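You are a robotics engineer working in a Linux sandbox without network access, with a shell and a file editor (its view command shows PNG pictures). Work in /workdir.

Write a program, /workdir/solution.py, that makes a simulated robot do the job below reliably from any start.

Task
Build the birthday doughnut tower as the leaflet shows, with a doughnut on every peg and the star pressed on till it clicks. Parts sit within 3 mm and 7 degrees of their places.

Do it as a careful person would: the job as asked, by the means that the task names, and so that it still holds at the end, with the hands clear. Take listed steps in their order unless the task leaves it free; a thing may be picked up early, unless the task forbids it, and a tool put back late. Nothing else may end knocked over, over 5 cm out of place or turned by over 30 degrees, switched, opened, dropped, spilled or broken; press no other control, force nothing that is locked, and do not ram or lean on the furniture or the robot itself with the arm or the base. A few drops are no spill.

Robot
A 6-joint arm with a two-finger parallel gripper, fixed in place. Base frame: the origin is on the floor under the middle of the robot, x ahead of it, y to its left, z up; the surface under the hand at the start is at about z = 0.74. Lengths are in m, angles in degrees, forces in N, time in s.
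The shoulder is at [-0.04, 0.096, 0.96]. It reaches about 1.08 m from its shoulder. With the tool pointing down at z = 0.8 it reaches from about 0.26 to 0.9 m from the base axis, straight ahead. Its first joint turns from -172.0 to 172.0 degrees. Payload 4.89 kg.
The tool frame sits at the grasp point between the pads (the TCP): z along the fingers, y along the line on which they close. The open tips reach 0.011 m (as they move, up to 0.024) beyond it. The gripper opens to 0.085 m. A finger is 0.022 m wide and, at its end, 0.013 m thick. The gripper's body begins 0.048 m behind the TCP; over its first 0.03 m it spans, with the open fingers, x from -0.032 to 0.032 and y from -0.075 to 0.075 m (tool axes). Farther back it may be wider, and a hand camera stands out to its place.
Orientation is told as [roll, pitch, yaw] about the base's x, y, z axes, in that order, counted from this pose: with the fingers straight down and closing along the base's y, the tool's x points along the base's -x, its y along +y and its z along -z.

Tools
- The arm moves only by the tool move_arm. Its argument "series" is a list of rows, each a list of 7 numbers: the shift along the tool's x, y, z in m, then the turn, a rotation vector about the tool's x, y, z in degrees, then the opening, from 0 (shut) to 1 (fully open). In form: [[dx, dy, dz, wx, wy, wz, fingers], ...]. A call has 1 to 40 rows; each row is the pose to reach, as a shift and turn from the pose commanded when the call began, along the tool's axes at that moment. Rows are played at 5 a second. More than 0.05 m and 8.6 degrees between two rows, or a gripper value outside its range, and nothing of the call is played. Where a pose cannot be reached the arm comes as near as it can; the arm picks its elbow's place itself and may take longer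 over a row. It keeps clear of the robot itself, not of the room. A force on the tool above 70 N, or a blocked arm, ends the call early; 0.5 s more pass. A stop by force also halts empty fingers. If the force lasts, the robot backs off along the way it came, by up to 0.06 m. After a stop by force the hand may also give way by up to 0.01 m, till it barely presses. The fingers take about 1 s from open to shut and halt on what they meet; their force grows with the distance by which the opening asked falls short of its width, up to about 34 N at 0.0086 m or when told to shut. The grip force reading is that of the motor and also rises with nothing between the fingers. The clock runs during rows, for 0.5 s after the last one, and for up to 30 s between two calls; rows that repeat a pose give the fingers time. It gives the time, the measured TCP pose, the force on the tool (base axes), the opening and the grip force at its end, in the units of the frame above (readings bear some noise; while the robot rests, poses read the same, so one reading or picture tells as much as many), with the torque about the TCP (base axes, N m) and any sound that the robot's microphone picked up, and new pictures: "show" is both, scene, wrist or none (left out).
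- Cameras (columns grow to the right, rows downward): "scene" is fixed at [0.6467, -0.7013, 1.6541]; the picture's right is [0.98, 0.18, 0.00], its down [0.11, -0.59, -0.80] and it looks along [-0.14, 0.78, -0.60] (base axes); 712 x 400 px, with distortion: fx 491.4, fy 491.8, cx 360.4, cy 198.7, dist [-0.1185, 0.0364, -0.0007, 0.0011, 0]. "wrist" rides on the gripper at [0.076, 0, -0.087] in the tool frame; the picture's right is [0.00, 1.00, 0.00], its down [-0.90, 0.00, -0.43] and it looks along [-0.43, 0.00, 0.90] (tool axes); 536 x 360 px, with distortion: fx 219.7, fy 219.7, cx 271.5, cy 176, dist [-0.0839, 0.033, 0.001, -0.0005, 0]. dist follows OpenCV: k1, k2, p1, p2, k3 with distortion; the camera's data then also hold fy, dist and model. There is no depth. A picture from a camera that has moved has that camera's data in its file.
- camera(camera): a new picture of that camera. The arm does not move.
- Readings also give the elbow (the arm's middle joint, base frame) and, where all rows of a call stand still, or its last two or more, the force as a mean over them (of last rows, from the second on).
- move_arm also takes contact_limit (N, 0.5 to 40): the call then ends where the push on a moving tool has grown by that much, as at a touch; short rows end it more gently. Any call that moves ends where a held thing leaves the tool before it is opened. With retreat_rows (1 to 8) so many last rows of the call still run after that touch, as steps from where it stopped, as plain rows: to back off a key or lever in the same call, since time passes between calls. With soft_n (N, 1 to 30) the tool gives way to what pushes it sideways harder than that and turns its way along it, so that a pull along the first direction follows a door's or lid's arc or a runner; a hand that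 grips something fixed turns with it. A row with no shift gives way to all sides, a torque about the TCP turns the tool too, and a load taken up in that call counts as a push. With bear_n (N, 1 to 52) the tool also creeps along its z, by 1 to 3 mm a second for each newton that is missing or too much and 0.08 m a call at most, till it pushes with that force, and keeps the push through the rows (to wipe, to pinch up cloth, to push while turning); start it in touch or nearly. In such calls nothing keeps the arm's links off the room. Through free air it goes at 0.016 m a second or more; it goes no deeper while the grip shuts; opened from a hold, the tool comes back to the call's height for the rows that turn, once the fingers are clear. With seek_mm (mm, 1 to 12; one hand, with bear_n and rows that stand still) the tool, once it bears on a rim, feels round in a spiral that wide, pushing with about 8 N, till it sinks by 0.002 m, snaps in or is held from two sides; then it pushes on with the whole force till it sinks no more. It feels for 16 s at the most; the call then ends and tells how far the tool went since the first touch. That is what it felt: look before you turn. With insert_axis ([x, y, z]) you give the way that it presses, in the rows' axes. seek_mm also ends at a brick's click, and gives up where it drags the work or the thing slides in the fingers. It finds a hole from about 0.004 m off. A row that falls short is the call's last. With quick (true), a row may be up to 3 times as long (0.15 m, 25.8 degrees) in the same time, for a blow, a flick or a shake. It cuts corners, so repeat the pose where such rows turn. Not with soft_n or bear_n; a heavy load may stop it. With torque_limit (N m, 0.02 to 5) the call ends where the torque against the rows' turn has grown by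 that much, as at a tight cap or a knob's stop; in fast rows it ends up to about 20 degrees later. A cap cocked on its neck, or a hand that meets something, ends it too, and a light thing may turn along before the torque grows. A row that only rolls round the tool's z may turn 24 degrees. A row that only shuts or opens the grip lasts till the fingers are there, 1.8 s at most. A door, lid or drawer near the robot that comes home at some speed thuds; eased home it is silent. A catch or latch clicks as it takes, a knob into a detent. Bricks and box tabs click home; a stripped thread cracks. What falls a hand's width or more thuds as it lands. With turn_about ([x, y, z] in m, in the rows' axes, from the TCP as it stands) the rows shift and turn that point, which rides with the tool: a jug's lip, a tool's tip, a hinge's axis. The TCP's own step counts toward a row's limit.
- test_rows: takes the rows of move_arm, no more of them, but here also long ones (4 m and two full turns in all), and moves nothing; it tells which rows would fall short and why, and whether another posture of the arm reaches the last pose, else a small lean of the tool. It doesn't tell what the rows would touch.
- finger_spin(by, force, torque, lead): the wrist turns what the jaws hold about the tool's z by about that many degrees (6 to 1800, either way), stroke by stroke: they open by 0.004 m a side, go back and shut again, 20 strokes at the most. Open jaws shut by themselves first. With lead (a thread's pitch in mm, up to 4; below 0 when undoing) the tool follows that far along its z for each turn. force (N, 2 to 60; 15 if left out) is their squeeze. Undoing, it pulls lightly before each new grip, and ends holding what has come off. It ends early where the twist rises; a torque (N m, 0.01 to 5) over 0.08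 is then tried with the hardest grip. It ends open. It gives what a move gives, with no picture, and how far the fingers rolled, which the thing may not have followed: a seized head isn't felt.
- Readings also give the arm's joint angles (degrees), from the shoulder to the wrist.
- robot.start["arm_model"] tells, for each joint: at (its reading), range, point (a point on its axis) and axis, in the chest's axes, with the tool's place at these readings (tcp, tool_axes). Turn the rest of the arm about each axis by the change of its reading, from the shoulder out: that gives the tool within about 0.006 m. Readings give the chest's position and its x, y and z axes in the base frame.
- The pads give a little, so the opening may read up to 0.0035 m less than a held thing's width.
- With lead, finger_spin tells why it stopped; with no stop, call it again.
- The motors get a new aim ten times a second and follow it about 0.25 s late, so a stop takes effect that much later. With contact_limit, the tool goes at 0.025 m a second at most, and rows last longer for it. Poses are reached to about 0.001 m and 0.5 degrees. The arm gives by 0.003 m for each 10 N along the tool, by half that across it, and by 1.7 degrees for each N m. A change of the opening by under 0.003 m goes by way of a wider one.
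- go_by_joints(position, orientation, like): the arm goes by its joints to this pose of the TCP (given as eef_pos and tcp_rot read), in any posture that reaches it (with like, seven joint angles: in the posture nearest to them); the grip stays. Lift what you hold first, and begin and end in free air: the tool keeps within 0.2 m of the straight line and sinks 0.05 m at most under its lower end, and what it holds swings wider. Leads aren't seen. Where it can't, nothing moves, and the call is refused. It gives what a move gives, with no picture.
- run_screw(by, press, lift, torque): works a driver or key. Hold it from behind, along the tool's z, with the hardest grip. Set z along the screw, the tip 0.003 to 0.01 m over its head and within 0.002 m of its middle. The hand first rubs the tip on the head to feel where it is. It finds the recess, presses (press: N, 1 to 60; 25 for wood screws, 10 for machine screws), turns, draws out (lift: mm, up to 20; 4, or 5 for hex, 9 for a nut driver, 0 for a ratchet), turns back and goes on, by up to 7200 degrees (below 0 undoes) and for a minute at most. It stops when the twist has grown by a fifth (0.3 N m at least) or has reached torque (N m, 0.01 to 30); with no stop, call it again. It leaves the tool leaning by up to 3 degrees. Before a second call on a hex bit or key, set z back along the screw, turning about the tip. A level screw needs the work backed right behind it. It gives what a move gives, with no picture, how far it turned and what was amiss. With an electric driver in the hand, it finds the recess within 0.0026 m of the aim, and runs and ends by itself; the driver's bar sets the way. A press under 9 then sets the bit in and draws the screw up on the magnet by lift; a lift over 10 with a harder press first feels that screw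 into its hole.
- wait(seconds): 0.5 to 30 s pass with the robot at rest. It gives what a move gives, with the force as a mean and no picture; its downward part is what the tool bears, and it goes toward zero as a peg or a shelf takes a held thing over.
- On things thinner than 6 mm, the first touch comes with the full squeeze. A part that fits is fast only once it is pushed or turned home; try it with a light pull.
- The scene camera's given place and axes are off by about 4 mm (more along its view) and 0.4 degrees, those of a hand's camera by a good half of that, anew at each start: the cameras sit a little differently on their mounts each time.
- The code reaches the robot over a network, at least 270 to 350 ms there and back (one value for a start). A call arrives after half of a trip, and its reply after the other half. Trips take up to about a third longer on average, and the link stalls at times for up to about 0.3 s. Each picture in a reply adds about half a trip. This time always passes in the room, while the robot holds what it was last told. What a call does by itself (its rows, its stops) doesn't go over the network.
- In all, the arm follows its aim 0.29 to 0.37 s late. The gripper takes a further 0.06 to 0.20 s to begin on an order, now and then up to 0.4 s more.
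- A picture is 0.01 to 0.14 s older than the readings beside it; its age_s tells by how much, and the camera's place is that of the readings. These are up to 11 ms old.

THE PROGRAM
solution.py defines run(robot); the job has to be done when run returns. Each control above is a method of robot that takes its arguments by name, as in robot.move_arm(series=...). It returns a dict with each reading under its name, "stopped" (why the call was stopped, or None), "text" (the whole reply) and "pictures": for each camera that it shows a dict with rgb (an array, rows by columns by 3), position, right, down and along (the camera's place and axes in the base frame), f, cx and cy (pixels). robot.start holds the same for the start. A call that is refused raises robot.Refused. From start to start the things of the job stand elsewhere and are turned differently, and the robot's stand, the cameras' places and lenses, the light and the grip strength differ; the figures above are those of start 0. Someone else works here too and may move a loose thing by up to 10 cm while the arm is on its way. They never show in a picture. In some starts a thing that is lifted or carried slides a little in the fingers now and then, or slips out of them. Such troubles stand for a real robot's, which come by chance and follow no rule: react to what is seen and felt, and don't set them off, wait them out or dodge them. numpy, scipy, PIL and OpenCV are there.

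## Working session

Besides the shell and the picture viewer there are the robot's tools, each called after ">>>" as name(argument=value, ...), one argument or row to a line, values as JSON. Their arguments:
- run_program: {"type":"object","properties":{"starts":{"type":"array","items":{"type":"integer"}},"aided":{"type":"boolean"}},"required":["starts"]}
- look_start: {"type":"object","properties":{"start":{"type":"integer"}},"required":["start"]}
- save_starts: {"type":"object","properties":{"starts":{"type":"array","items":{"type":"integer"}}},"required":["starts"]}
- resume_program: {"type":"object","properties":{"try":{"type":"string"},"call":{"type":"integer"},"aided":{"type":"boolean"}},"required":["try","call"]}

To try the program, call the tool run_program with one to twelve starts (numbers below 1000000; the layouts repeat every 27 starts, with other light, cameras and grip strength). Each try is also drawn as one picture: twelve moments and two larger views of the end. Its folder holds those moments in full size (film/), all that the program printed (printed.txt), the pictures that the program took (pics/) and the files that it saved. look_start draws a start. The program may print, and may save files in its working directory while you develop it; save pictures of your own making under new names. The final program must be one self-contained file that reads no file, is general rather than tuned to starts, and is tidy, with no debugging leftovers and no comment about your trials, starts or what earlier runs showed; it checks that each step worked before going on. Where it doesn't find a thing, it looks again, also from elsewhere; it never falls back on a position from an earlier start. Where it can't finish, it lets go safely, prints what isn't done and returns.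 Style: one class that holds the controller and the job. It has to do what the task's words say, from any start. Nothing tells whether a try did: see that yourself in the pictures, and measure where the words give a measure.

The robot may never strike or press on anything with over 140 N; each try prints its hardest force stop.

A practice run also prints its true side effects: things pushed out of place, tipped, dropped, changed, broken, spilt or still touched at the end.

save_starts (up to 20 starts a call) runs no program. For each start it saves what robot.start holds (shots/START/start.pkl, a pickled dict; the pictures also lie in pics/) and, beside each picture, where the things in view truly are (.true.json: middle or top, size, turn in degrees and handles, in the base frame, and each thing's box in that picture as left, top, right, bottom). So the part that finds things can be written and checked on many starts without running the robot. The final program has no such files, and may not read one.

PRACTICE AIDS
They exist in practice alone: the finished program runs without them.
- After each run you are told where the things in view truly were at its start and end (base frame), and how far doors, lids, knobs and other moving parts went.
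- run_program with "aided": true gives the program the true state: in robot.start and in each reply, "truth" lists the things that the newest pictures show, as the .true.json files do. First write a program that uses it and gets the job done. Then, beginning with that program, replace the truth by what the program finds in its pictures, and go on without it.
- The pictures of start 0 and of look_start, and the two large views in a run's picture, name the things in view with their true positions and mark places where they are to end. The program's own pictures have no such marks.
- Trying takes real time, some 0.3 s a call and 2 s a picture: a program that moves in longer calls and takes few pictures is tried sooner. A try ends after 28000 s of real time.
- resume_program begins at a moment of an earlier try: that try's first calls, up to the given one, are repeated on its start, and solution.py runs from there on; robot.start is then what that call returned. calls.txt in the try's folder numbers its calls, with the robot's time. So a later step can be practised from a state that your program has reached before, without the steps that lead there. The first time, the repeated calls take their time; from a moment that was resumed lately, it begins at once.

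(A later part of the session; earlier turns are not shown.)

```bash
cd /workdir; ls; wc src/*; cat src/a_geometry.py src/b_hand.py
```

```text
e0.npy
exp2_head.py
exp_head.py
geo.py
lib.py
m0.npy
meas.py
pics
runs
shots
solution.py
src
start0
t1.py
t2.py
t3.py
t4.py
t5.py
t6.py
t7.py
t8.py
v
  191   951  7238 src/a_geometry.py
   95   812  5155 src/b_hand.py
  213  1522 11840 src/c_vision.py
  197  1400 10924 src/d_scene.py
  696  4685 35157 total
"""Builds the birthday doughnut tower with one arm and the camera on its wrist.

Things are unions of convex solids. Their poses come from fitting the solids' outlines to the
pictures, and the same solids serve to plan grasps and paths. Poses are 4 x 4 matrices in the
base frame; a part's own frame has its origin under its foot and its z up along its axis.
"""
from functools import lru_cache
from itertools import combinations, product
from types import SimpleNamespace as Record

import cv2
import numpy as np
from scipy import ndimage
from scipy.spatial import ConvexHull
from scipy.spatial.transform import Rotation

MM = 0.001
TABLE_Z = 0.74
FULL_OPENING = 0.085
UP = np.array([0.0, 0.0, 1.0])
FINGERS_DOWN = np.diag([-1.0, 1.0, -1.0, 1.0])


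# ---------------------------------------------------------------- geometry

def wrap(angle, period=360.0):
    return (angle + period / 2) % period - period / 2


def shift(*offset):
    pose = np.eye(4)
    pose[:3, 3] = np.ravel(offset)
    return pose


def turn(*rotvec):
    """The pose of a rotation vector in degrees."""
    pose = np.eye(4)
    pose[:3, :3] = cv2.Rodrigues(np.radians(np.ravel(rotvec).astype(float)))[0]
    return pose


def rotvec_of(pose):
    return Rotation.from_matrix(pose[:3, :3]).as_rotvec(degrees=True)


def apply(pose, points):
    """Moves points (n, 3) by one pose, or by each of a stack of poses."""
    return points @ np.swapaxes(pose[..., :3, :3], -1, -2) + pose[..., None, :3, 3]


def heading(angle):
    return np.array([np.cos(np.radians(angle)), np.sin(np.radians(angle)), 0.0])


def swing_and_twist(pose):
    """Splits a rotation into a turn about z (twist) and then a lean of z (swing, a rotation vector)."""
    axis = np.cross(UP, pose[:3, 2])
    swing = axis / max(np.linalg.norm(axis), 1e-12) * tilt_of(pose)
    flat = turn(-swing) @ pose
    return swing, np.degrees(np.arctan2(flat[1, 0], flat[0, 0]))


def tilt_of(pose):
    return np.degrees(np.arccos(np.clip(pose[2, 2], -1, 1)))


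def yaw_of(pose):
    return swing_and_twist(pose)[1]


def upright(pose):
    return shift(pose[:3, 3]) @ turn(0, 0, yaw_of(pose))


def aim(yaw, tilt=0.0):
    """A tool that points down, its tips swung by tilt towards yaw; the camera rides behind."""
    return turn(0, 0, yaw) @ turn(0, -tilt, 0) @ FINGERS_DOWN


def ramp(value, low, high):
    return np.clip((value - low) / (high - low), 0, 1)


# ---------------------------------------------------------------- solids and parts

def solid(points, paint=None, hull=None):
    """A convex solid: its corners for drawing, and the planes of a plain hull for distances."""
    points = np.asarray(points, float)
    planes = ConvexHull(points if hull is None else hull).equations
    return Record(points=points, paint=paint, planes=np.unique(planes.round(6), axis=0))


def lathe(paint, sides, profile, at=(0, 0, 0)):
    """A round or square solid from (radius or half width, height) pairs in mm."""
    def rings(count, pairs):
        scale = 2 ** 0.5 if count == 4 else 1
        return np.array([heading(45 + 360 * k / count) * radius * scale + UP * z + at
                         for radius, z in pairs for k in range(count)]) * MM

    widest = max(radius for radius, _ in profile)
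    hull = rings(min(sides, 24), [(widest, profile[0][1]), (widest, profile[-1][1])])
    return solid(rings(sides, profile), paint, hull)


def block(xs, ys, zs):
    return np.array(list(product(xs, ys, zs)), float)


def pillar(body, spigot):
    return [lathe('gold', 4, [(11.4, 0), (11.4, body)]),
            lathe('gold', 4, [(5.8, body), (5.8, spigot - 4), (3.4, spigot)])]


def pegs(places, deck):
    return [lathe('gold', 12, [(4, deck), (4, deck + 15.5), (2, deck + 20)], at) for at in places]


def star_ray(angle):
    corners = [heading(90 + angle + side) * radius for side, radius in ((0, 25.5), (-36, 10.7), (36, 10.7), (0, 0))]
    return solid([[x * MM, y * MM, (46 + z) * MM] for x, z, _ in corners for y in (-2.8, 2.8)], 'red')


BASE_PEGS = [90 * heading(22.5 + 45 * k) for k in range(8)]
MIDDLE_PEGS = [53 * heading(45 + 90 * k) for k in range(4)]
DOUGHNUTS = ('chocolate', 'pink', 'white')
DOUGHNUT_PROFILE = [(17.5, 0), (24.3, 2.5), (27.3, 7), (27.5, 12), (26.9, 17), (25, 20), (18.8, 22.3)]
SOLIDS = {
    'base': [lathe('plate', 96, [(123.2, 0), (123.2, 16)]), lathe('gold', 4, [(5.8, 16), (5.8, 26), (3.2, 30)]),
             *pegs(BASE_PEGS, 16)],
    'long pillar': pillar(52, 87),
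    'middle plate': [lathe('plate', 64, [(82.6, 0), (82.6, 6)]), lathe('plate', 24, [(15, 6), (15, 22)]),
                     *pegs(MIDDLE_PEGS, 6)],
    'short pillar': pillar(30, 43),
    'top plate': [lathe('plate', 24, [(15, 0), (15, 14)]), lathe('plate', 48, [(33.7, 14), (33.7, 18)]),
                  lathe('gold', 16, [(5, 18), (5, 68)]), lathe('gold', 12, [(3, 68), (3, 77), (2.2, 79)])],
    'star': [lathe('red', 20, [(8.8, 0), (8.8, 18), (2.8, 23)]), lathe('red', 12, [(2.8, 23), (2.8, 40)]),
             *[star_ray(72 * k) for k in range(5)]],
    **{kind: [lathe(kind, 36, DOUGHNUT_PROFILE)] for kind in DOUGHNUTS},
}
# The height (mm) of each part's middle, as its colour shows it.
MIDDLE = {'base': 16, 'long pillar': 33, 'middle plate': 6, 'short pillar': 17, 'top plate': 44, 'star': 36,
          **dict.fromkeys(DOUGHNUTS, 11.5)}
# The turn about its axis (degrees) after which a part fits the same way again; round parts have small steps.
SYMMETRY = {'base': 90, 'long pillar': 90, 'middle plate': 90, 'short pillar': 90, 'top plate': 15, 'star': 180,
            **dict.fromkeys(DOUGHNUTS, 10)}


def make_thing(kind, pose):
    return Record(kind=kind, pose=pose, solids=SOLIDS[kind], score=0.0, points=0, sure=False, home=False)


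def moved(thing, pose):
    return Record(**{**vars(thing), 'pose': pose})


def middle_of(thing):
    return thing.pose[:3, 3] + thing.pose[:3, 2] * MIDDLE[thing.kind] * MM


def corners_of(thing):
    return apply(thing.pose, np.vstack([piece.points for piece in thing.solids]))


def posed(piece, pose):
    normals = piece.planes[:, :3] @ pose[:3, :3].T
    return Record(points=apply(pose, piece.points), paint=piece.paint,
                  planes=np.c_[normals, piece.planes[:, 3] - normals @ pose[:3, 3]])


def solids_of(things):
    return [posed(piece, thing.pose) for thing in things for piece in thing.solids]


def gaps(balls, solids, within=0.05):
    """The least gap between each set of balls (sets, n, 4) and each solid, as (sets, solids)."""
    least = np.full((len(balls), len(solids) + 1), within)
    low, high = balls[..., :3] - balls[..., 3:] - within, balls[..., :3] + balls[..., 3:] + within
    lowest, highest = low.min((0, 1)), high.max((0, 1))
    for column, piece in enumerate(solids):
        bottom, top = piece.points.min(0), piece.points.max(0)
        if (lowest < top).all() and (bottom < highest).all():
            sets, members = np.nonzero(((low < top) & (bottom < high)).all(-1))
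            near = balls[sets, members]
            np.minimum.at(least[:, column], sets,
                          (near[:, :3] @ piece.planes[:, :3].T + piece.planes[:, 3]).max(1) - near[:, 3])
    return least


def gap_at(point, solids):
    return gaps(np.r_[point, 0][None, None], solids).min()


# ---------------------------------------------------------------- the hand (tool frame)

CAMERA_AT = np.array([76, 0, -87]) * MM
CAMERA_LEAN = 25.5


def tip_depth(opening):
    """How far the finger tips reach beyond the TCP; the fingers swing on 57.5 mm links."""
    return -0.033 + np.sqrt(0.0575 ** 2 - (opening / 2 - 0.0057) ** 2)


@lru_cache(maxsize=None)
def finger_corners(opening_mm):
    """The corners of both fingers, their links and the palm, as convex solids."""
    half, tip = opening_mm / 2, tip_depth(opening_mm * MM) / MM
    finger = np.vstack([block((-11, 11), (half, half + 13), (tip,)), block((-11, 11), (half, half + 18), (tip - 40,))])
    links = np.vstack([block((-14, 14), (half - 1, half + 34), (tip - 39,)), block((-20, 20), (7, 75), (-85,)),
                       block((-20, 20), (half - 1, half + 34), (tip - 56,))])
    palm = block((-32, 32), (0, 40), (-61, -85))
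    return [corners * [MM, side * MM, MM] for corners in (finger, links, palm) for side in (-1, 1)]


@lru_cache(maxsize=None)
def hand_balls(opening_mm):
    """Balls (x, y, z, radius) that cover the hand, its camera and the last joint."""
    half, tip = opening_mm / 2, tip_depth(opening_mm * MM) / MM
    balls = [(x, side * (half + y), tip - z, 0) for side in (-1, 1) for z in (0, 6, 12, 20, 28, 36)
             for x in (-11, -5.5, 0, 5.5, 11) for y in (0, 6.5, 13 + z / 8) if z == 0 or abs(x) == 11 or y > 10]
    for side, share in product((-1, 1), (0, 0.33, 0.67, 1)):
        z = (tip - 48) * (1 - share) - 88 * share
        inner, outer = (half + 7) * (1 - share) + 14 * share, (half + 24) * (1 - share) + 62 * share
        balls += [(x, side * y, z, 10) for x in (-10, 0, 10) for y in (inner, (inner + outer) / 2, outer)]
    balls += [(x, y, -73, 12) for x in (-20, 0, 20) for y in (-24, -8, 8, 24)]
    balls += [(0, 0, z, 43) for z in range(-108, -290, -30)]
    balls += [(76, -12, -89, 27), (76, 12, -89, 27), (55, 0, -115, 27), (-42, 0, -120, 22)]
    return np.array(balls) * MM


def part_balls(thing):
    """Points that cover a carried part, in its own frame."""
    points = np.vstack([piece.points * [share, share, 1] for piece in thing.solids for share in (1, 0.7, 0.35)])
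    points = points[np.unique(np.rint(points / 0.012), axis=0, return_index=True)[1]]
    return np.c_[points, np.full(len(points), 2 * MM)]


def carried(poses, balls):
    return np.concatenate([apply(poses, balls[:, :3]), np.broadcast_to(balls[:, 3:], (len(poses), len(balls), 1))], -1)


def glide(start, end, whole_turns=0, step=0.015, angle=5.0, bulge=np.zeros(3), straighten=0.0):
    """Tool poses from start (left out) to end. The way may bulge, and the tool may stand straighter halfway."""
    (swing0, twist0), (swing1, twist1) = (swing_and_twist(pose @ FINGERS_DOWN) for pose in (start, end))
    lean0, lean1 = turn(0, 0, -twist0)[:3, :3] @ swing0, turn(0, 0, -twist1)[:3, :3] @ swing1
    twist, way = wrap(twist1 - twist0) + 360 * whole_turns, end[:3, 3] - start[:3, 3]
    turning = abs(twist) + np.linalg.norm(lean1 - lean0) + np.pi * straighten * max(map(np.linalg.norm, (lean0, lean1)))
    count = int(max((np.linalg.norm(way) + np.pi * np.linalg.norm(bulge)) / step, turning / angle)) + 1
    poses = []
    for share in np.arange(1, count + 1) / count:
        hump = np.sin(np.pi * share)
        poses.append(shift(start[:3, 3] + way * share + bulge * hump) @ turn(0, 0, twist0 + twist * share)
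                     @ turn((lean0 + (lean1 - lean0) * share) * (1 - straighten * hump)) @ FINGERS_DOWN)
    return np.array(poses)


# ---------------------------------------------------------------- grasps
# Where the pads may hold each part: (width, height on its axis, turn of the jaws about it, bite of the tips, cost).

HOLDS = {
    'long pillar': [(24, 38, 0, 14, 0), (24, 38, 0, 7, 0.4), (24, 18, 0, 7, 0.8)],
    'short pillar': [(24, 19, 0, 10, 0), (24, 21, 0, 6, 0.4)],
    'middle plate': [(30, 15.5, spin, bite, cost) for spin in (0, 30, 60) for bite, cost in ((6, 0), (4, 0.6))],
    'top plate': [(10, 48, 0, 14, 0), (10, 40, 0, 7, 0.5), (10, 56, 0, 7, 0.7)],
    'star': [(6, 46, 0, 12, 0), (6, 46, 0, 6, 0.5), *[(17.6, 11, spin, 5, 1) for spin in (90, 60, 120)]],
    **dict.fromkeys(DOUGHNUTS, [(55, 11.5, 0, 7, 0), (55, 11.5, 0, 4.5, 0.5)]),
}


@lru_cache(maxsize=None)
def grasps(kind):
    """The tool's poses in the part's frame, cheapest first. The tool leans about the line on which the jaws close."""
    found = []
    for width, height, spin, bite, cost in HOLDS[kind]:
        for lean, aside in product(np.arange(-180, 180, 7.5), (0, -5, 5)):
            pose = shift(0, 0, height * MM) @ aim(spin, lean) @ shift(aside * MM, 0, bite * MM - tip_depth(width * MM))
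            if abs(lean) <= (180 if kind in DOUGHNUTS else 90) and (lean or not aside):
                found.append(Record(pose=pose, width=width * MM, bite=bite * MM,
                                    cost=cost + abs(lean) / 30 + abs(aside) / 12))
    return sorted(found, key=lambda grasp: grasp.cost)


@lru_cache(maxsize=None)
def spins(kind):
    return np.array([turn(0, 0, angle) for angle in range(0, 360, SYMMETRY[kind])])
```

```bash
cd /workdir; cat src/c_vision.py
```

```text
# ---------------------------------------------------------------- pictures
# A view holds an undistorted, white-balanced picture, the camera's pose and lens, and a mask of the hand.

# For each paint, a mix of red, green and blue that is higher inside the outline than outside.
EDGE_MIX = {'gold': (0.55, 0, -1), 'plate': (0, 0, 1), 'red': (0.5, -1, 0), 'chocolate': (0.45, 0, -1),
            'pink': (1, -0.3, -0.9), 'white': (1.3, -0.5, -0.5)}


def project(view, points):
    local = (points - view.pose[:3, 3]) @ view.pose[:3, :3]
    return local[..., :2] / np.maximum(local[..., 2:], 1e-3) * view.focal + view.centre


def sample(image, pixels, outside=0.0):
    """The image's values at pixels (rows, columns, 2)."""
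    return cv2.remap(image, pixels.astype(np.float32), None, cv2.INTER_LINEAR, borderValue=outside)


def tint(view, paint):
    """How much each pixel looks like a paint, from 0 to 1."""
    if paint not in view.tints:
        red, green, blue = cv2.split(view.rgb)
        warm, yellow = (red - green) / (red + green + 12), (green - blue) / (green + blue + 12)
        view.tints[paint] = {
            'gold': lambda: ramp(yellow - 0.6 * warm, 0.17, 0.31) * ramp(warm, -0.02, 0.04),
            'red': lambda: ramp(warm, 0.3, 0.48) * ramp(yellow, -0.12, -0.06) * ramp(red, 30, 55),
            'pink': lambda: ramp(warm, 0.08, 0.2) * ramp(-yellow, 0, 0.06) * ramp(red / (blue + 1), 1.0, 1.2),
            'chocolate': lambda: ramp(warm, 0.03, 0.12) * ramp(-green, -85, -60) * ramp(yellow, -0.04, 0.02),
            'dough': lambda: ramp(warm, 0.07, 0.12) * ramp(yellow, 0.12, 0.22) * ramp(green / (red + 1), 0.55, 0.63),
            'white': lambda: ramp(green, 40, 80) * ramp(-abs(warm), -0.1, -0.06) * ramp(-abs(yellow), -0.2, -0.12),
            'plate': lambda: ramp(green, 30, 60) * ramp(-abs(warm), -0.1, -0.06) * ramp(-abs(yellow), -0.15, -0.09),
        }[paint]().astype(np.float32)
    return view.tints[paint]


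def layers(view, paint):
    """Two channels: the paint's edge mix, and how well a pixel suits the inside of its outline."""
    if paint not in view.layers:
        inside = tint(view, paint)
        if paint in DOUGHNUTS:
            inside = np.minimum(inside + tint(view, 'dough'), 1)
        view.layers[paint] = cv2.merge([view.rgb @ np.float32(EDGE_MIX[paint]), inside])
    return view.layers[paint]


def silhouette(view, points):
    """The order of the points on their outline in the picture, its corners and outward normals."""
    pixels = project(view, points)
    order = cv2.convexHull(pixels.astype(np.float32), returnPoints=False).ravel()
    corners = pixels[order]
    sides = np.roll(corners, -1, 0) - corners
    lengths = np.maximum(np.hypot(*sides.T), 1e-9)
    return Record(order=order, corners=corners, lengths=lengths, normals=sides[:, ::-1] * [1, -1] / lengths[:, None],
                  low=corners.min(0) - 2, high=corners.max(0) + 2, height=points[:, 2].mean())


def silhouettes(view, things):
    shapes = []
    for thing in things:
        if (middle_of(thing) - view.pose[:3, 3]) @ view.pose[:3, 2] > 0.03:
            for piece in thing.solids:
                shapes.append(silhouette(view, apply(thing.pose, piece.points)))
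                shapes[-1].paint = piece.paint
    return shapes


def outline(view, thing, blockers=(), spacing=2.5):
    """Points on the thing's visible outline, by paint: {paint: (points, normals in the picture)}."""
    shapes, found = silhouettes(view, [thing]), {}
    for piece, shape in zip(thing.solids, shapes):
        ends = np.r_[0, np.cumsum(shape.lengths)]
        steps = np.arange(0.5, ends[-1] + 0.5, max(spacing, ends[-1] * spacing / 400)).clip(max=ends[-1] - 1e-9)
        side = np.searchsorted(ends, steps, 'right') - 1
        share = ((steps - ends[side]) / shape.lengths[side])[:, None]
        first, second = piece.points[shape.order[side]], piece.points[np.roll(shape.order, -1)[side]]
        points = apply(thing.pose, first + (second - first) * share)
        pixels = project(view, points)
        seen = sample(view.clear, pixels[None])[0] > 0.99
        for other in (*shapes, *blockers):
            hides = other.paint == shape.paint or other.height > shape.height - 4 * MM
            if other is not shape and hides and (other.low < shape.high).all() and (shape.low < other.high).all():
                seen &= (pixels @ other.normals.T - (other.corners * other.normals).sum(1)).max(1) > 1.5
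        if seen.any():
            found.setdefault(piece.paint, []).append((points[seen], shape.normals[side][seen]))
    return {paint: tuple(map(np.vstack, zip(*parts))) for paint, parts in found.items()}


def find_edges(view, paint, pixels, normals, reach):
    """Where the paint's edge lies along each normal (pixels), and how clear it is (0 to 1)."""
    steps = np.arange(-reach - 2.5, reach + 2.51, 0.25)
    strips = sample(layers(view, paint), pixels[:, None] + normals[:, None] * steps[:, None])
    steps, drop = steps[10:-10], (strips[:, 7:-13, 0] - strips[:, 13:-7, 0])
    suits = np.maximum(strips[:, :-20, 1], strips[:, 4:-16, 1])
    if paint not in ('plate', 'white'):
        suits *= 1 - 0.7 * np.minimum(strips[:, 20:, 1], strips[:, 18:-2, 1])
    peaks = np.zeros_like(drop)
    peaks[:, 1:-1] = drop[:, 1:-1] * ((drop[:, 1:-1] >= drop[:, 2:]) & (drop[:, 1:-1] >= drop[:, :-2]))
    best = (np.sqrt(np.maximum(peaks, 0)) * (0.3 + suits) / (1 + 0.5 * (steps / reach) ** 2)).argmax(1)
    rows = np.arange(len(best))
    crest = np.maximum(drop - 0.7 * drop[rows, best, None], 0) * (abs(steps - steps[best, None]) < 1.1) + 1e-9
    return crest @ steps / crest.sum(1), ramp(peaks[rows, best], 2, 8) * (0.3 + 0.7 * suits[rows, best])


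def edge_equations(view, thing, blockers, reach):
    """For each point of the outline: its miss, its weight, and how motions of thing and camera change the miss."""
    equations = [np.empty((0, 14))]
    for paint, (points, normals) in outline(view, thing, blockers).items():
        miss, weight = find_edges(view, paint, project(view, points), normals, reach)
        local = (points - view.pose[:3, 3]) @ view.pose[:3, :3]
        slope = np.c_[normals, -(normals * local[:, :2]).sum(1) / local[:, 2]] * view.focal / local[:, 2:]
        push = slope @ view.pose[:3, :3].T
        equations.append(np.c_[miss, weight, push * MM, np.radians(np.cross(points - middle_of(thing), push)),
                               -slope * MM, -np.radians(np.cross(local, slope))])
    return np.vstack(equations)


def solve_edges(equations, columns, leeway, so_far, reach):
    """The step (mm, degrees) that best meets the edges, held back by each freedom's leeway."""
    miss, step = equations[:, 0], np.zeros(len(leeway))
    spring = 1 / np.square(leeway)
    for width in (reach, reach / 2, reach / 3, reach / 4):
        weight = equations[:, 1] / (1 + ((miss - columns @ step) / width) ** 2) ** 2
        step = np.linalg.solve(columns.T * weight @ columns + np.diag(spring), columns.T * weight @ miss - spring * so_far)
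    return step


def nudged(thing, step, axes=np.eye(3)):
    centre = middle_of(thing)
    return moved(thing, shift(centre + axes @ step[:3] * MM) @ turn(axes @ step[3:6]) @ shift(-centre) @ thing.pose)


def fit(thing, views, leeway, others=(), axes=np.eye(3), reaches=(5, 3, 2, 2)):
    """A copy of the thing, drawn onto the edges in the views. Leeway is in mm and degrees, along and about the axes.

    Its score is the share of the visible outline that the pictures bear out.
    """
    blockers, total = [silhouettes(view, others) for view in views], np.zeros(6)
    for reach in reaches:
        equations = np.vstack([edge_equations(view, thing, hiding, reach) for view, hiding in zip(views, blockers)])
        columns = np.c_[equations[:, 2:5] @ axes, equations[:, 5:8] @ axes]
        step = solve_edges(equations, columns, np.maximum(leeway, 1e-3), total, reach)
        thing, total = nudged(thing, step, axes), total + step
    tolerance = np.maximum(np.linalg.norm(equations[:, 2:5], axis=1), 0.9)
    support = equations[:, 1] * ramp(-abs(equations[:, 0] - columns @ step) / tolerance, -1.6, -0.8)
    thing.score, thing.points = support.sum() / max(len(support), 15), len(support)
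    return thing


def best_offset(thing, offsets, views):
    """Among shifts of the thing, the one whose outline best parts its paint from the ground."""
    total, count = np.zeros(len(offsets)), 1
    for view in views:
        gap = max(1.4, 2.5 * MM * view.focal / np.linalg.norm(middle_of(thing) - view.pose[:3, 3]))
        for paint, (points, normals) in outline(view, thing, spacing=2 * gap).items():
            pixels = project(view, points + offsets[:, None])
            inner, outer = (sample(layers(view, paint), pixels + side * gap * normals) for side in (-1, 1))
            total += (np.clip((inner[..., 0] - outer[..., 0]) / 25, -1, 1) * inner[..., 1]).sum(1)
            count += len(points)
    thing = moved(thing, shift(offsets[total.argmax()]) @ thing.pose)
    thing.score = total.max() / max(count, 12)
    return thing


@lru_cache(maxsize=None)
def resting_turns(kind, tumbled):
    """The ways in which a part stands; if tumbled, also those in which it leans or lies."""
    spins = {'base': range(0, 90, 9), 'middle plate': range(0, 90, 10), 'star': range(0, 180, 15),
             'long pillar': range(0, 90, 15), 'short pillar': range(0, 90, 15)}.get(kind, (0,))
    turns = [turn(0, 0, spin) for spin in spins]
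    leans = {'long pillar': (90,), 'short pillar': (70, 90, 110), 'top plate': (20, 116), 'star': (100,),
             **dict.fromkeys(DOUGHNUTS, (25, 50, 80))}.get(kind, ())
    if tumbled:
        turns += [turn(0, 0, yaw) @ turn(lean, 0, 0) for lean in leans for yaw in range(0, 360, 15 if lean > 60 else 30)]
    return turns


def icing_match(doughnut, views):
    """How well the faces in view show the doughnut's icing on its top and bare dough underneath."""
    total, weights = 0.0, 1e-6
    for view in views:
        sight = view.pose[:3, 3] - middle_of(doughnut)
        facing = sight @ doughnut.pose[:3, 2] / np.linalg.norm(sight)
        ring = np.array([heading(a) * 16 + UP * (22 if facing > 0 else 0) for a in range(0, 360, 15)]) * MM
        pixels = project(view, apply(doughnut.pose, ring))[None]
        weight = sample(view.clear, pixels) * facing ** 2
        total += (sample(tint(view, doughnut.kind if facing > 0 else 'dough'), pixels) * weight).sum()
        weights += weight.sum()
    return total / weights


def search(kind, seed, views, others=(), tumbled=True):
    """The best pose of a part whose middle is near the seed."""
    across = np.arange(-15, 16, 3) * MM
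    offsets, trials = block(across, across, np.arange(-8, 9, 4) * MM), []
    for rotation in resting_turns(kind, tumbled):
        thing = make_thing(kind, shift(seed) @ rotation @ shift(0, 0, -MIDDLE[kind] * MM))
        thing.pose[2, 3] += max(0, TABLE_Z + 8 * MM - corners_of(thing)[:, 2].min())
        trials.append(best_offset(thing, offsets, views))
    trials.sort(key=lambda trial: -trial.score)
    best = max((fit(trial, views, (5, 5, 5, 10, 10, 10), others) for trial in trials[:5]), key=lambda one: one.score)
    if tilt_of(best.pose) < 20:
        level = fit(moved(best, upright(best.pose)), views, (5, 5, 5, 0, 0, 10), others)
        if tilt_of(best.pose) < 3 or level.score > best.score - 0.04:
            best = level
    if kind in DOUGHNUTS:
        flipped = moved(best, best.pose @ shift(0, 0, 23 * MM) @ turn(180, 0, 0))
        if tumbled and icing_match(flipped, views) > icing_match(best, views) + 0.2:
            best = fit(flipped, views, (5, 5, 5, 10, 10, 10), others)
        best.score *= ramp(icing_match(best, views), 0.1, 0.45)
    best.score *= ramp(corners_of(best)[:, 2].min() - TABLE_Z, -0.012, -0.004)
    return best
```

```bash
cd /workdir; cat src/d_scene.py; cat lib.py t6.py t7.py
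```

```text
def calibrate(base, views):
    """Fits the base's pose together with how the camera sits on its mount, and gives both."""
    leeway = (50, 50, 1, 0.001, 0.001, 20, 8, 8, 8, 0.5, 0.5, 0.5)
    base = moved(base, shift(*base.pose[:2, 3], TABLE_Z) @ turn(0, 0, yaw_of(base.pose)))
    mount, total = np.eye(4), np.zeros(12)
    for reach in (8, 6, 4, 3, 2, 2):
        for view in views:
            view.pose = view.given @ mount
        equations = np.vstack([edge_equations(view, base, (), reach) for view in views])
        step = solve_edges(equations, equations[:, 2:], leeway, total, reach)
        base, mount, total = nudged(base, step), mount @ shift(step[6:9] * MM) @ turn(step[9:]), total + step
    return base, mount


# ---------------------------------------------------------------- maps of the table
# A chart is a square grid in the base frame's x and y; its columns run along x and its rows along y.

def make_chart(centre, half_width, cell):
    size = int(2 * half_width / cell)
    return Record(origin=np.asarray(centre[:2]) - half_width, cell=cell, size=size)


def read_chart(chart, image, points):
    cells = np.clip(np.rint((points[..., :2] - chart.origin) / chart.cell).astype(int), 0, chart.size - 1)
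    return image[cells[..., 1], cells[..., 0]]


def blend(chart, z, views, image_of, steepness):
    """The views' images laid onto a level plane and averaged, in favour of those that look straight down."""
    total, weights = 0, 1e-6
    axis = np.arange(chart.size, dtype=np.float32) * chart.cell
    for view in views:
        corner = np.r_[chart.origin, z] - view.pose[:3, 3]
        lens = [[view.focal, 0, view.centre[0]], [0, view.focal, view.centre[1]], [0, 0, 1]]
        mapping = lens @ view.pose[:3, :3].T @ np.c_[np.eye(3)[:, :2] * chart.cell, corner]
        image, clear = (cv2.warpPerspective(source, mapping, (chart.size, chart.size),
                                            flags=cv2.INTER_LINEAR | cv2.WARP_INVERSE_MAP)
                        for source in (image_of(view), view.clear))
        x, y, drop = axis + np.float32(corner[0]), axis[:, None] + np.float32(corner[1]), np.float32(corner[2])
        ahead = x * view.pose[0, 2] + y * view.pose[1, 2] + drop * view.pose[2, 2] > 0.03
        weight = (clear * ahead * (drop ** 2 / (x * x + y * y + drop ** 2)) ** (steepness / 2))[..., None]
        total, weights = total + image.reshape(*clear.shape, -1) * weight, weights + weight
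    return np.squeeze(total / weights).astype(np.float32)


def ring_scores(chart, image, inner, outer):
    """How evenly a circle of the inner radius is brighter than one of the outer radius (mm)."""
    def at(radius, angle):
        return np.roll(image, -np.rint(heading(angle)[1::-1] * radius * MM / chart.cell).astype(int), (0, 1))

    return np.mean([np.clip((at(inner, a) - at(outer, a)) / 25, -1, 1) for a in range(0, 360, 15)], 0)


# Marks that lead to parts. A pale ring: its radii (mm, inside and outside), its height, and the middle above it.
RINGS = {'base': ([(116, 130)], 16, 0), 'middle plate': ([(76, 89)], 6, 0), 'top plate': ([(27, 39)], 18, 26),
         'white': ([(17, 31), (17, 0)], 20, -8)}
MARKS = {'base': ['base'], 'middle plate': ['middle plate'], 'top plate': ['top plate', 'gold'], 'star': ['red'],
         'long pillar': ['gold'], 'short pillar': ['gold'], **{kind: [kind, 'dough'] for kind in DOUGHNUTS}}


def seeds(mark, views, chart, highest):
    """The places where a mark suggests a part's middle, best first. Parts may rest up to highest above the table."""
    if mark in RINGS:
        rings, height, rise = RINGS[mark]
        heights = TABLE_Z + height * MM + np.arange(0.003, highest + 0.004, 0.012)
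        images = [blend(chart, z, views, lambda view: view.rgb[..., 2].copy(), 6) for z in heights]
        votes = np.array([np.min([ring_scores(chart, image, *ring) for ring in rings], 0) for image in images])
        heights, blur = heights + rise * MM, 3 * MM
    else:
        tall = mark in ('gold', 'red')
        heights = TABLE_Z + np.arange(0.012, highest + (0.055 if tall else 0.03), 0.008)
        votes = np.array([blend(chart, z, views, lambda view: tint(view, mark), 3) for z in heights])
        blur = (5 if tall else 14) * MM
    votes = ndimage.gaussian_filter(votes, (0.6, blur / chart.cell, blur / chart.cell), mode='nearest')
    best = votes.max(0)
    peaks = np.argwhere((best == ndimage.maximum_filter(best, int(0.024 / chart.cell))) & (best > 0.05))
    return [np.r_[chart.origin + chart.cell * np.array([column, row]), heights[votes[:, row, column].argmax()]]
            for row, column in sorted(map(tuple, peaks), key=lambda peak: -best[peak])[:40]]


def best_views(views, point, most=4):
    """The views that show the point largest."""
    def size(view):
        offset = point - view.pose[:3, 3]
        around = project(view, point + 0.015 * np.array([heading(a) for a in (0, 90, 180, 270)]))
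        seen = sample(view.clear, around[None]).mean() * (offset @ view.pose[:3, 2] > 0.03)
        return seen * -offset[2] / (offset @ offset)

    return [view for view in sorted(views, key=size, reverse=True)[:most] if size(view) > 0.5]


def straight_edges(chart, image):
    """Long straight edges in a map: (one end, other end, step in brightness across)."""
    found = cv2.createLineSegmentDetector().detect(np.clip(image, 0, 255).astype(np.uint8))[0]
    edges = []
    for ends in [] if found is None else found.reshape(-1, 2, 2) * chart.cell + chart.origin:
        along = ends[1] - ends[0]
        if np.linalg.norm(along) > 0.06:
            line, across = np.linspace(*ends, 20), along[::-1] * [1, -1] / np.linalg.norm(along) * 0.015
            sides = [np.median(read_chart(chart, image, line + sign * across)) for sign in (1, -1)]
            edges.append((*ends, abs(sides[0] - sides[1]) * (min(sides) > 5)))
    return edges


def raised_points(views):
    """Marks that two views agree on, which lie well above the table."""
    sift, points = cv2.SIFT_create(contrastThreshold=0.015), []
    marks = [sift.detectAndCompute(np.clip(view.rgb.mean(2), 0, 255).astype(np.uint8), view.clear.astype(np.uint8))
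             for view in views]
    for (one, (keys, looks)), (two, (other_keys, other_looks)) in combinations(zip(views, marks), 2):
        if min(len(keys), len(other_keys)) < 2:
            continue
        for match, second in cv2.BFMatcher().knnMatch(looks, other_looks, k=2):
            if match.distance < 0.8 * second.distance:
                rays = np.array([view.pose[:3, :3] @ np.r_[(key.pt - view.centre) / view.focal, 1]
                                 for view, key in ((one, keys[match.queryIdx]), (two, other_keys[match.trainIdx]))])
                depths = np.linalg.lstsq(rays.T * [1, -1], two.pose[:3, 3] - one.pose[:3, 3], rcond=None)[0]
                ends = np.array([one.pose[:3, 3], two.pose[:3, 3]]) + rays * depths[:, None]
                baseline = np.linalg.norm(np.cross(two.pose[:3, 3] - one.pose[:3, 3], rays[0] / np.linalg.norm(rays[0])))
                if depths.min() > 0.1 and baseline > 0.08 and np.linalg.norm(ends[0] - ends[1]) < 3 * MM:
                    points.append(ends.mean(0))
    points = np.reshape(points, (-1, 3))
    return points[points[:, 2] > TABLE_Z + 0.02]


def find_leaflet(views):
    """The standing leaflet as a solid that also takes in the room behind it, or None."""
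    points, best = raised_points(views), np.empty((0, 3))
    random = np.random.default_rng(0)
    for _ in range(600 if len(points) > 12 else 0):
        a, b, c = points[random.choice(len(points), 3, replace=False)]
        normal = np.cross(b - a, c - a)
        normal /= np.linalg.norm(normal) + 1e-12
        near = points[abs((points - a) @ normal) < 5 * MM]
        if 0.25 < abs(normal[2]) < 0.75 and len(near) > len(best):
            best = near
    if len(best) < 12:
        return None
    for _ in range(3):
        normal = np.linalg.svd(best - best.mean(0), full_matrices=False)[2][2]
        normal *= np.sign(normal[2])
        across = np.cross(UP, normal) / np.linalg.norm(normal[:2])
        near = (abs((points - best.mean(0)) @ normal) < 5 * MM) & (abs((points - best.mean(0)) @ across) < 0.3)
        best = points[near]
    slope = np.cross(normal, across)
    foot = best.mean(0) - slope * (best[:, 2].mean() - TABLE_Z) / slope[2]
    sides = np.percentile((best - foot) @ across, (1, 99)) + (-0.03, 0.03)
    face = np.array([foot + across * side + slope * rise for side in sides for rise in (0, 0.32)])
    return solid(np.vstack([face, face[1::2] * [1, 1, 0] + UP * TABLE_Z]))


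def find_table(edges, robot_at):
    """The table's frame, from its front edge against the dark floor: x runs inwards and y to the left."""
    one, two, _ = max(edges, key=lambda edge: np.linalg.norm(edge[1] - edge[0]) * edge[2])
    inward = (two - one)[::-1] * [1, -1]
    inward *= np.sign(inward @ (one - robot_at[:2]))
    return shift(*one, TABLE_Z) @ turn(0, 0, np.degrees(np.arctan2(inward[1], inward[0])))


def find_wall(chart, brightness, table, leftmost):
    """How far left (table frame) the hand may go: up to the dark seam at the wall's foot, or just past the things."""
    across = leftmost + np.arange(0.015, 0.33, 0.002)
    lines = apply(table, block(np.linspace(0.04, 0.5, 40), across, (0,))).reshape(40, -1, 3)
    seen = read_chart(chart, brightness, lines)
    seam = np.median(np.minimum(seen[:, :-24], seen[:, 24:]) - seen[:, 12:-12], 0)
    return across[12 + seam.argmax()] if seam.max() > 4 else leftmost + 0.06


def regions(chart, mask, least_area):
    """The convex outlines (base x and y) of a mask's large patches."""
    mask = cv2.morphologyEx(mask.astype(np.uint8), cv2.MORPH_OPEN, np.ones((7, 7)))
    return [cv2.convexHull(patch)[:, 0] * chart.cell + chart.origin
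            for patch in cv2.findContours(mask, cv2.RETR_EXTERNAL, cv2.CHAIN_APPROX_SIMPLE)[0]
            if cv2.contourArea(patch) * chart.cell ** 2 > least_area]


def find_clutter(chart, picture):
    """Large blue, green and purple things, as solids of a hand's height."""
    red, green, blue = cv2.split(picture)
    return [solid([(*corner, z) for corner in patch for z in (TABLE_Z, TABLE_Z + 0.1)])
            for patch in regions(chart, np.maximum(green, blue) > 1.25 * red + 10, 0.004)]


def find_relief(chart, picture, edges):
    """How high the low things rise over the table: the wooden board, and rims along straight edges."""
    def cells(points):
        return np.rint((np.array(points) - chart.origin) / chart.cell).astype(np.int32)

    relief = np.zeros(picture.shape[:2], np.float32)
    for edge in edges:
        cv2.polylines(relief, [cells(edge[:2])], False, 0.012, 3)
    red, green, blue = cv2.split(picture)
    for patch in regions(chart, (red > 1.3 * blue) & (green > 1.15 * blue) & (green > 90), 0.01):
        cv2.fillConvexPoly(relief, cells(patch), 0.009)
    return relief
import glob,pickle,time,sys
exec(''.join(open(f).read() for f in sorted(glob.glob('/workdir/src/[a-d]_*.py'))))
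from geo import truth
np.set_printoptions(precision=2,suppress=True,linewidth=160)
def toolpose(o):
    H=shift(o['eef_pos']); H[:3,:3]=Rotation.from_euler('xyz',o['tcp_rot'],degrees=True).as_matrix(); return H@FINGERS_DOWN
def mk(o,gain=np.ones(3),mount=np.eye(4)):
    c=o['pictures']['wrist'];K=np.array([[c['f'],0,c['cx']],[0,c['fy'],c['cy']],[0,0,1]])
    m=cv2.initUndistortRectifyMap(K,np.array(c['dist']),None,K,c['rgb'].shape[1::-1],cv2.CV_32FC2)[0]
    rgb=cv2.remap(c['rgb'].astype(np.float32),m,None,cv2.INTER_CUBIC).clip(0,255)*np.float32(gain)
    P=shift(c['position']);P[:3,:3]=Rotation.from_matrix(np.array([c['right'],c['down'],c['along']]).T).as_matrix()
    if 'eef_pos' not in o: o=dict(o,width=.085)
    v=Record(rgb=rgb,given=P,pose=P@mount,focal=c['f'],centre=np.array([c['cx'],c['cy']]),tool=toolpose(o) if 'eef_pos' in o else P@np.linalg.inv(shift(CAMERA_AT)@turn(0,-25.5,0)@turn(0,0,90)),tints={},layers={},width=o['width'])
    v.clear=np.zeros(rgb.shape[:2],np.float32);v.clear[3:-3,3:-3]=1
    for cs in finger_corners(round(o['width']/MM)):
        cv2.fillConvexPoly(v.clear,silhouette(v,apply(v.tool,cs)).corners.round().astype(np.int32),0)
    v.clear=cv2.erode(v.clear,np.ones((5,5)))
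    return v
def gain_of(os):
    px=np.vstack([o['pictures']['wrist']['rgb'][:200:4,::4].reshape(-1,3) for o in os]).astype(float)
    lum=px.mean(1);px=px[(lum>np.percentile(lum,40))&(lum<np.percentile(lum,90))]
    return 170/np.median(px.mean(1))/np.median(px/px.mean(1,keepdims=True),axis=0)
def draw(v,things,size=None,at=None,z=3):
    im=cv2.resize(v.rgb.clip(0,255).astype(np.uint8)[...,::-1],None,fx=z,fy=z,interpolation=cv2.INTER_CUBIC)
    for t in things:
        for p,(P,N) in outline(v,t.kind,t.pose).items():
            for q in project(v,P): cv2.circle(im,tuple(((q+.5)*z-.5).round().astype(int)),1,(0,255,0),-1)
    if size:
        c=(project(v,middle_of(things[0].kind,things[0].pose) if at is None else at)+.5)*z
        im=cv2.getRectSubPix(im,(size,size),tuple(map(float,c)))
    return im
def sheet(T,n,name='v/a.png'):
    T=list(T)+[T[0]*0]*(-len(T)%n);cv2.imwrite('/workdir/'+name,np.vstack([np.hstack(T[i:i+n]) for i in range(0,len(T),n)]))
def log6(s): return pickle.load(open(f'/workdir/runs/006_start{s}/log.pkl','rb'))['log']
from lib import *
NAME={'round tower base':'base','star topper':'star'}
def tr(s):
    out=[]
    for t in truth(s):
        k=NAME.get(t['name'],t['name'].replace(' doughnut',''));out.append((k,t))
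    return out
def cmp(f,s):
    c=[t for k,t in tr(s) if k==f.kind]
    P=apply(f.pose,CORNERS[f.kind]);ctr=f.pose[:3,3]+f.pose[:3,2]*CORNERS[f.kind][:,2].max()/2
    if not c: return '-'
    t=min(c,key=lambda t:np.linalg.norm(ctr-t['centre']))
    return (ctr-t['centre'])*1000,'tilt %.0f/%s'%(tilt_of(f.pose),t['tilt']),'dyaw %.1f'%wrap(yaw_of(f.pose)-t['yaw'],90)
def prep(s):
    L=log6(s);g=gain_of(L[:8]);V=[mk(o,g) for o in L]
    ch=make_chart((.4,.45),.7,.003)
    sd=seeds('base',V[:8],ch,[0],2)
    f=search('base',sd[0],best_views(V[:8],sd[0]),tumbled=False)
    pose,mount=calibrate(f.pose,V[8:12]+best_views(V[:8],sd[0]))
    for v in V: v.pose=v.given@mount
    F=[fit('base',pose@turn(0,0,a),V[8:12],(5,5,1,.01,.01,5)) for a in (0,45)]
    return V,ch,f,F,mount
if __name__=='__main__':
  T=[]
  for s in (1,5,8,11,13,18,20,24):
    t0=time.time();V,ch,f,F,mount=prep(s)
    print(s,'base %.2f'%f.score,*cmp(f,s),'|',[round(x.score,3) for x in F],*cmp(max(F,key=lambda x:x.score),s),mount[:3,3]*1000,rotvec_of(mount),round(time.time()-t0,1))
    lf=find_leaflet(V[:8])
    ch=make_chart((.4,.45),.7,.002)
    im=blend(ch,.748,V[:8],lambda v:v.rgb,8);E=straight_edges(ch,im.mean(2))
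    im=im.clip(0,255).astype(np.uint8)[...,::-1].copy();px=lambda p:tuple(((p[:2]-ch.origin)/ch.cell).round().astype(int))
    best=max(E,key=lambda e:np.linalg.norm(e[0]-e[1])*e[2])
    for e in E: cv2.line(im,px(e[0]),px(e[1]),(0,0,255) if e is best else (0,255,0),1)
    if lf is not None:
        cv2.polylines(im,[np.array([px(lf.points[i]) for i in (0,1,3,2)])],True,(255,0,0),1)
    M=cv2.getRotationMatrix2D((350,350),-45,1);T.append(cv2.warpAffine(im,M,(700,700))[200:600][::-1])
  sheet(T,2)
from t6 import *
T=[]
for s in map(int,sys.argv[1:]):
    V,ch,f,F,mount=prep(s);base=max(F,key=lambda x:x.score);W=[base]
    print('==',s,*cmp(base,s),mount[:3,3]*1000,rotvec_of(mount))
    for kind,n in (('chocolate',8),('pink',4),('white',2),('middle plate',1),('long pillar',1),('top plate',1),('short pillar',1),('star',1)):
        t0=time.time();R=[]
        for sd in seeds(kind,V[:8],ch,[0,.009],n+(2 if kind in DOUGHNUTS else 4 if 'pillar' in kind or 'top' in kind else 1)):
            vs=best_views(V[:8],sd)
            if vs: R.append(search(kind,sd,vs,W,tumbled=kind not in DOUGHNUTS))
        R.sort(key=lambda f:-f.score)
        if kind in DOUGHNUTS:
            E=[cmp(f,s) for f in R[:n]];E=np.array([e[0] for e in E if e!='-' and np.linalg.norm(e[0])<30]).reshape(-1,3)
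            print(kind,np.array([f.score for f in R]),'tilt',[round(tilt_of(f.pose)) for f in R[:n]],'maxerr',abs(E).max(0) if len(E) else '',round(time.time()-t0,1))
        else:
            print(kind,np.array([f.score for f in R]),*cmp(R[0],s),'tilt %.0f'%tilt_of(R[0].pose),round(time.time()-t0,1))
            v=best_views(V,middle_of(kind,R[0].pose))[0];T.append(draw(v,[R[0]],260,z=2))
        W+=R[:n]
sheet(T,5)
```

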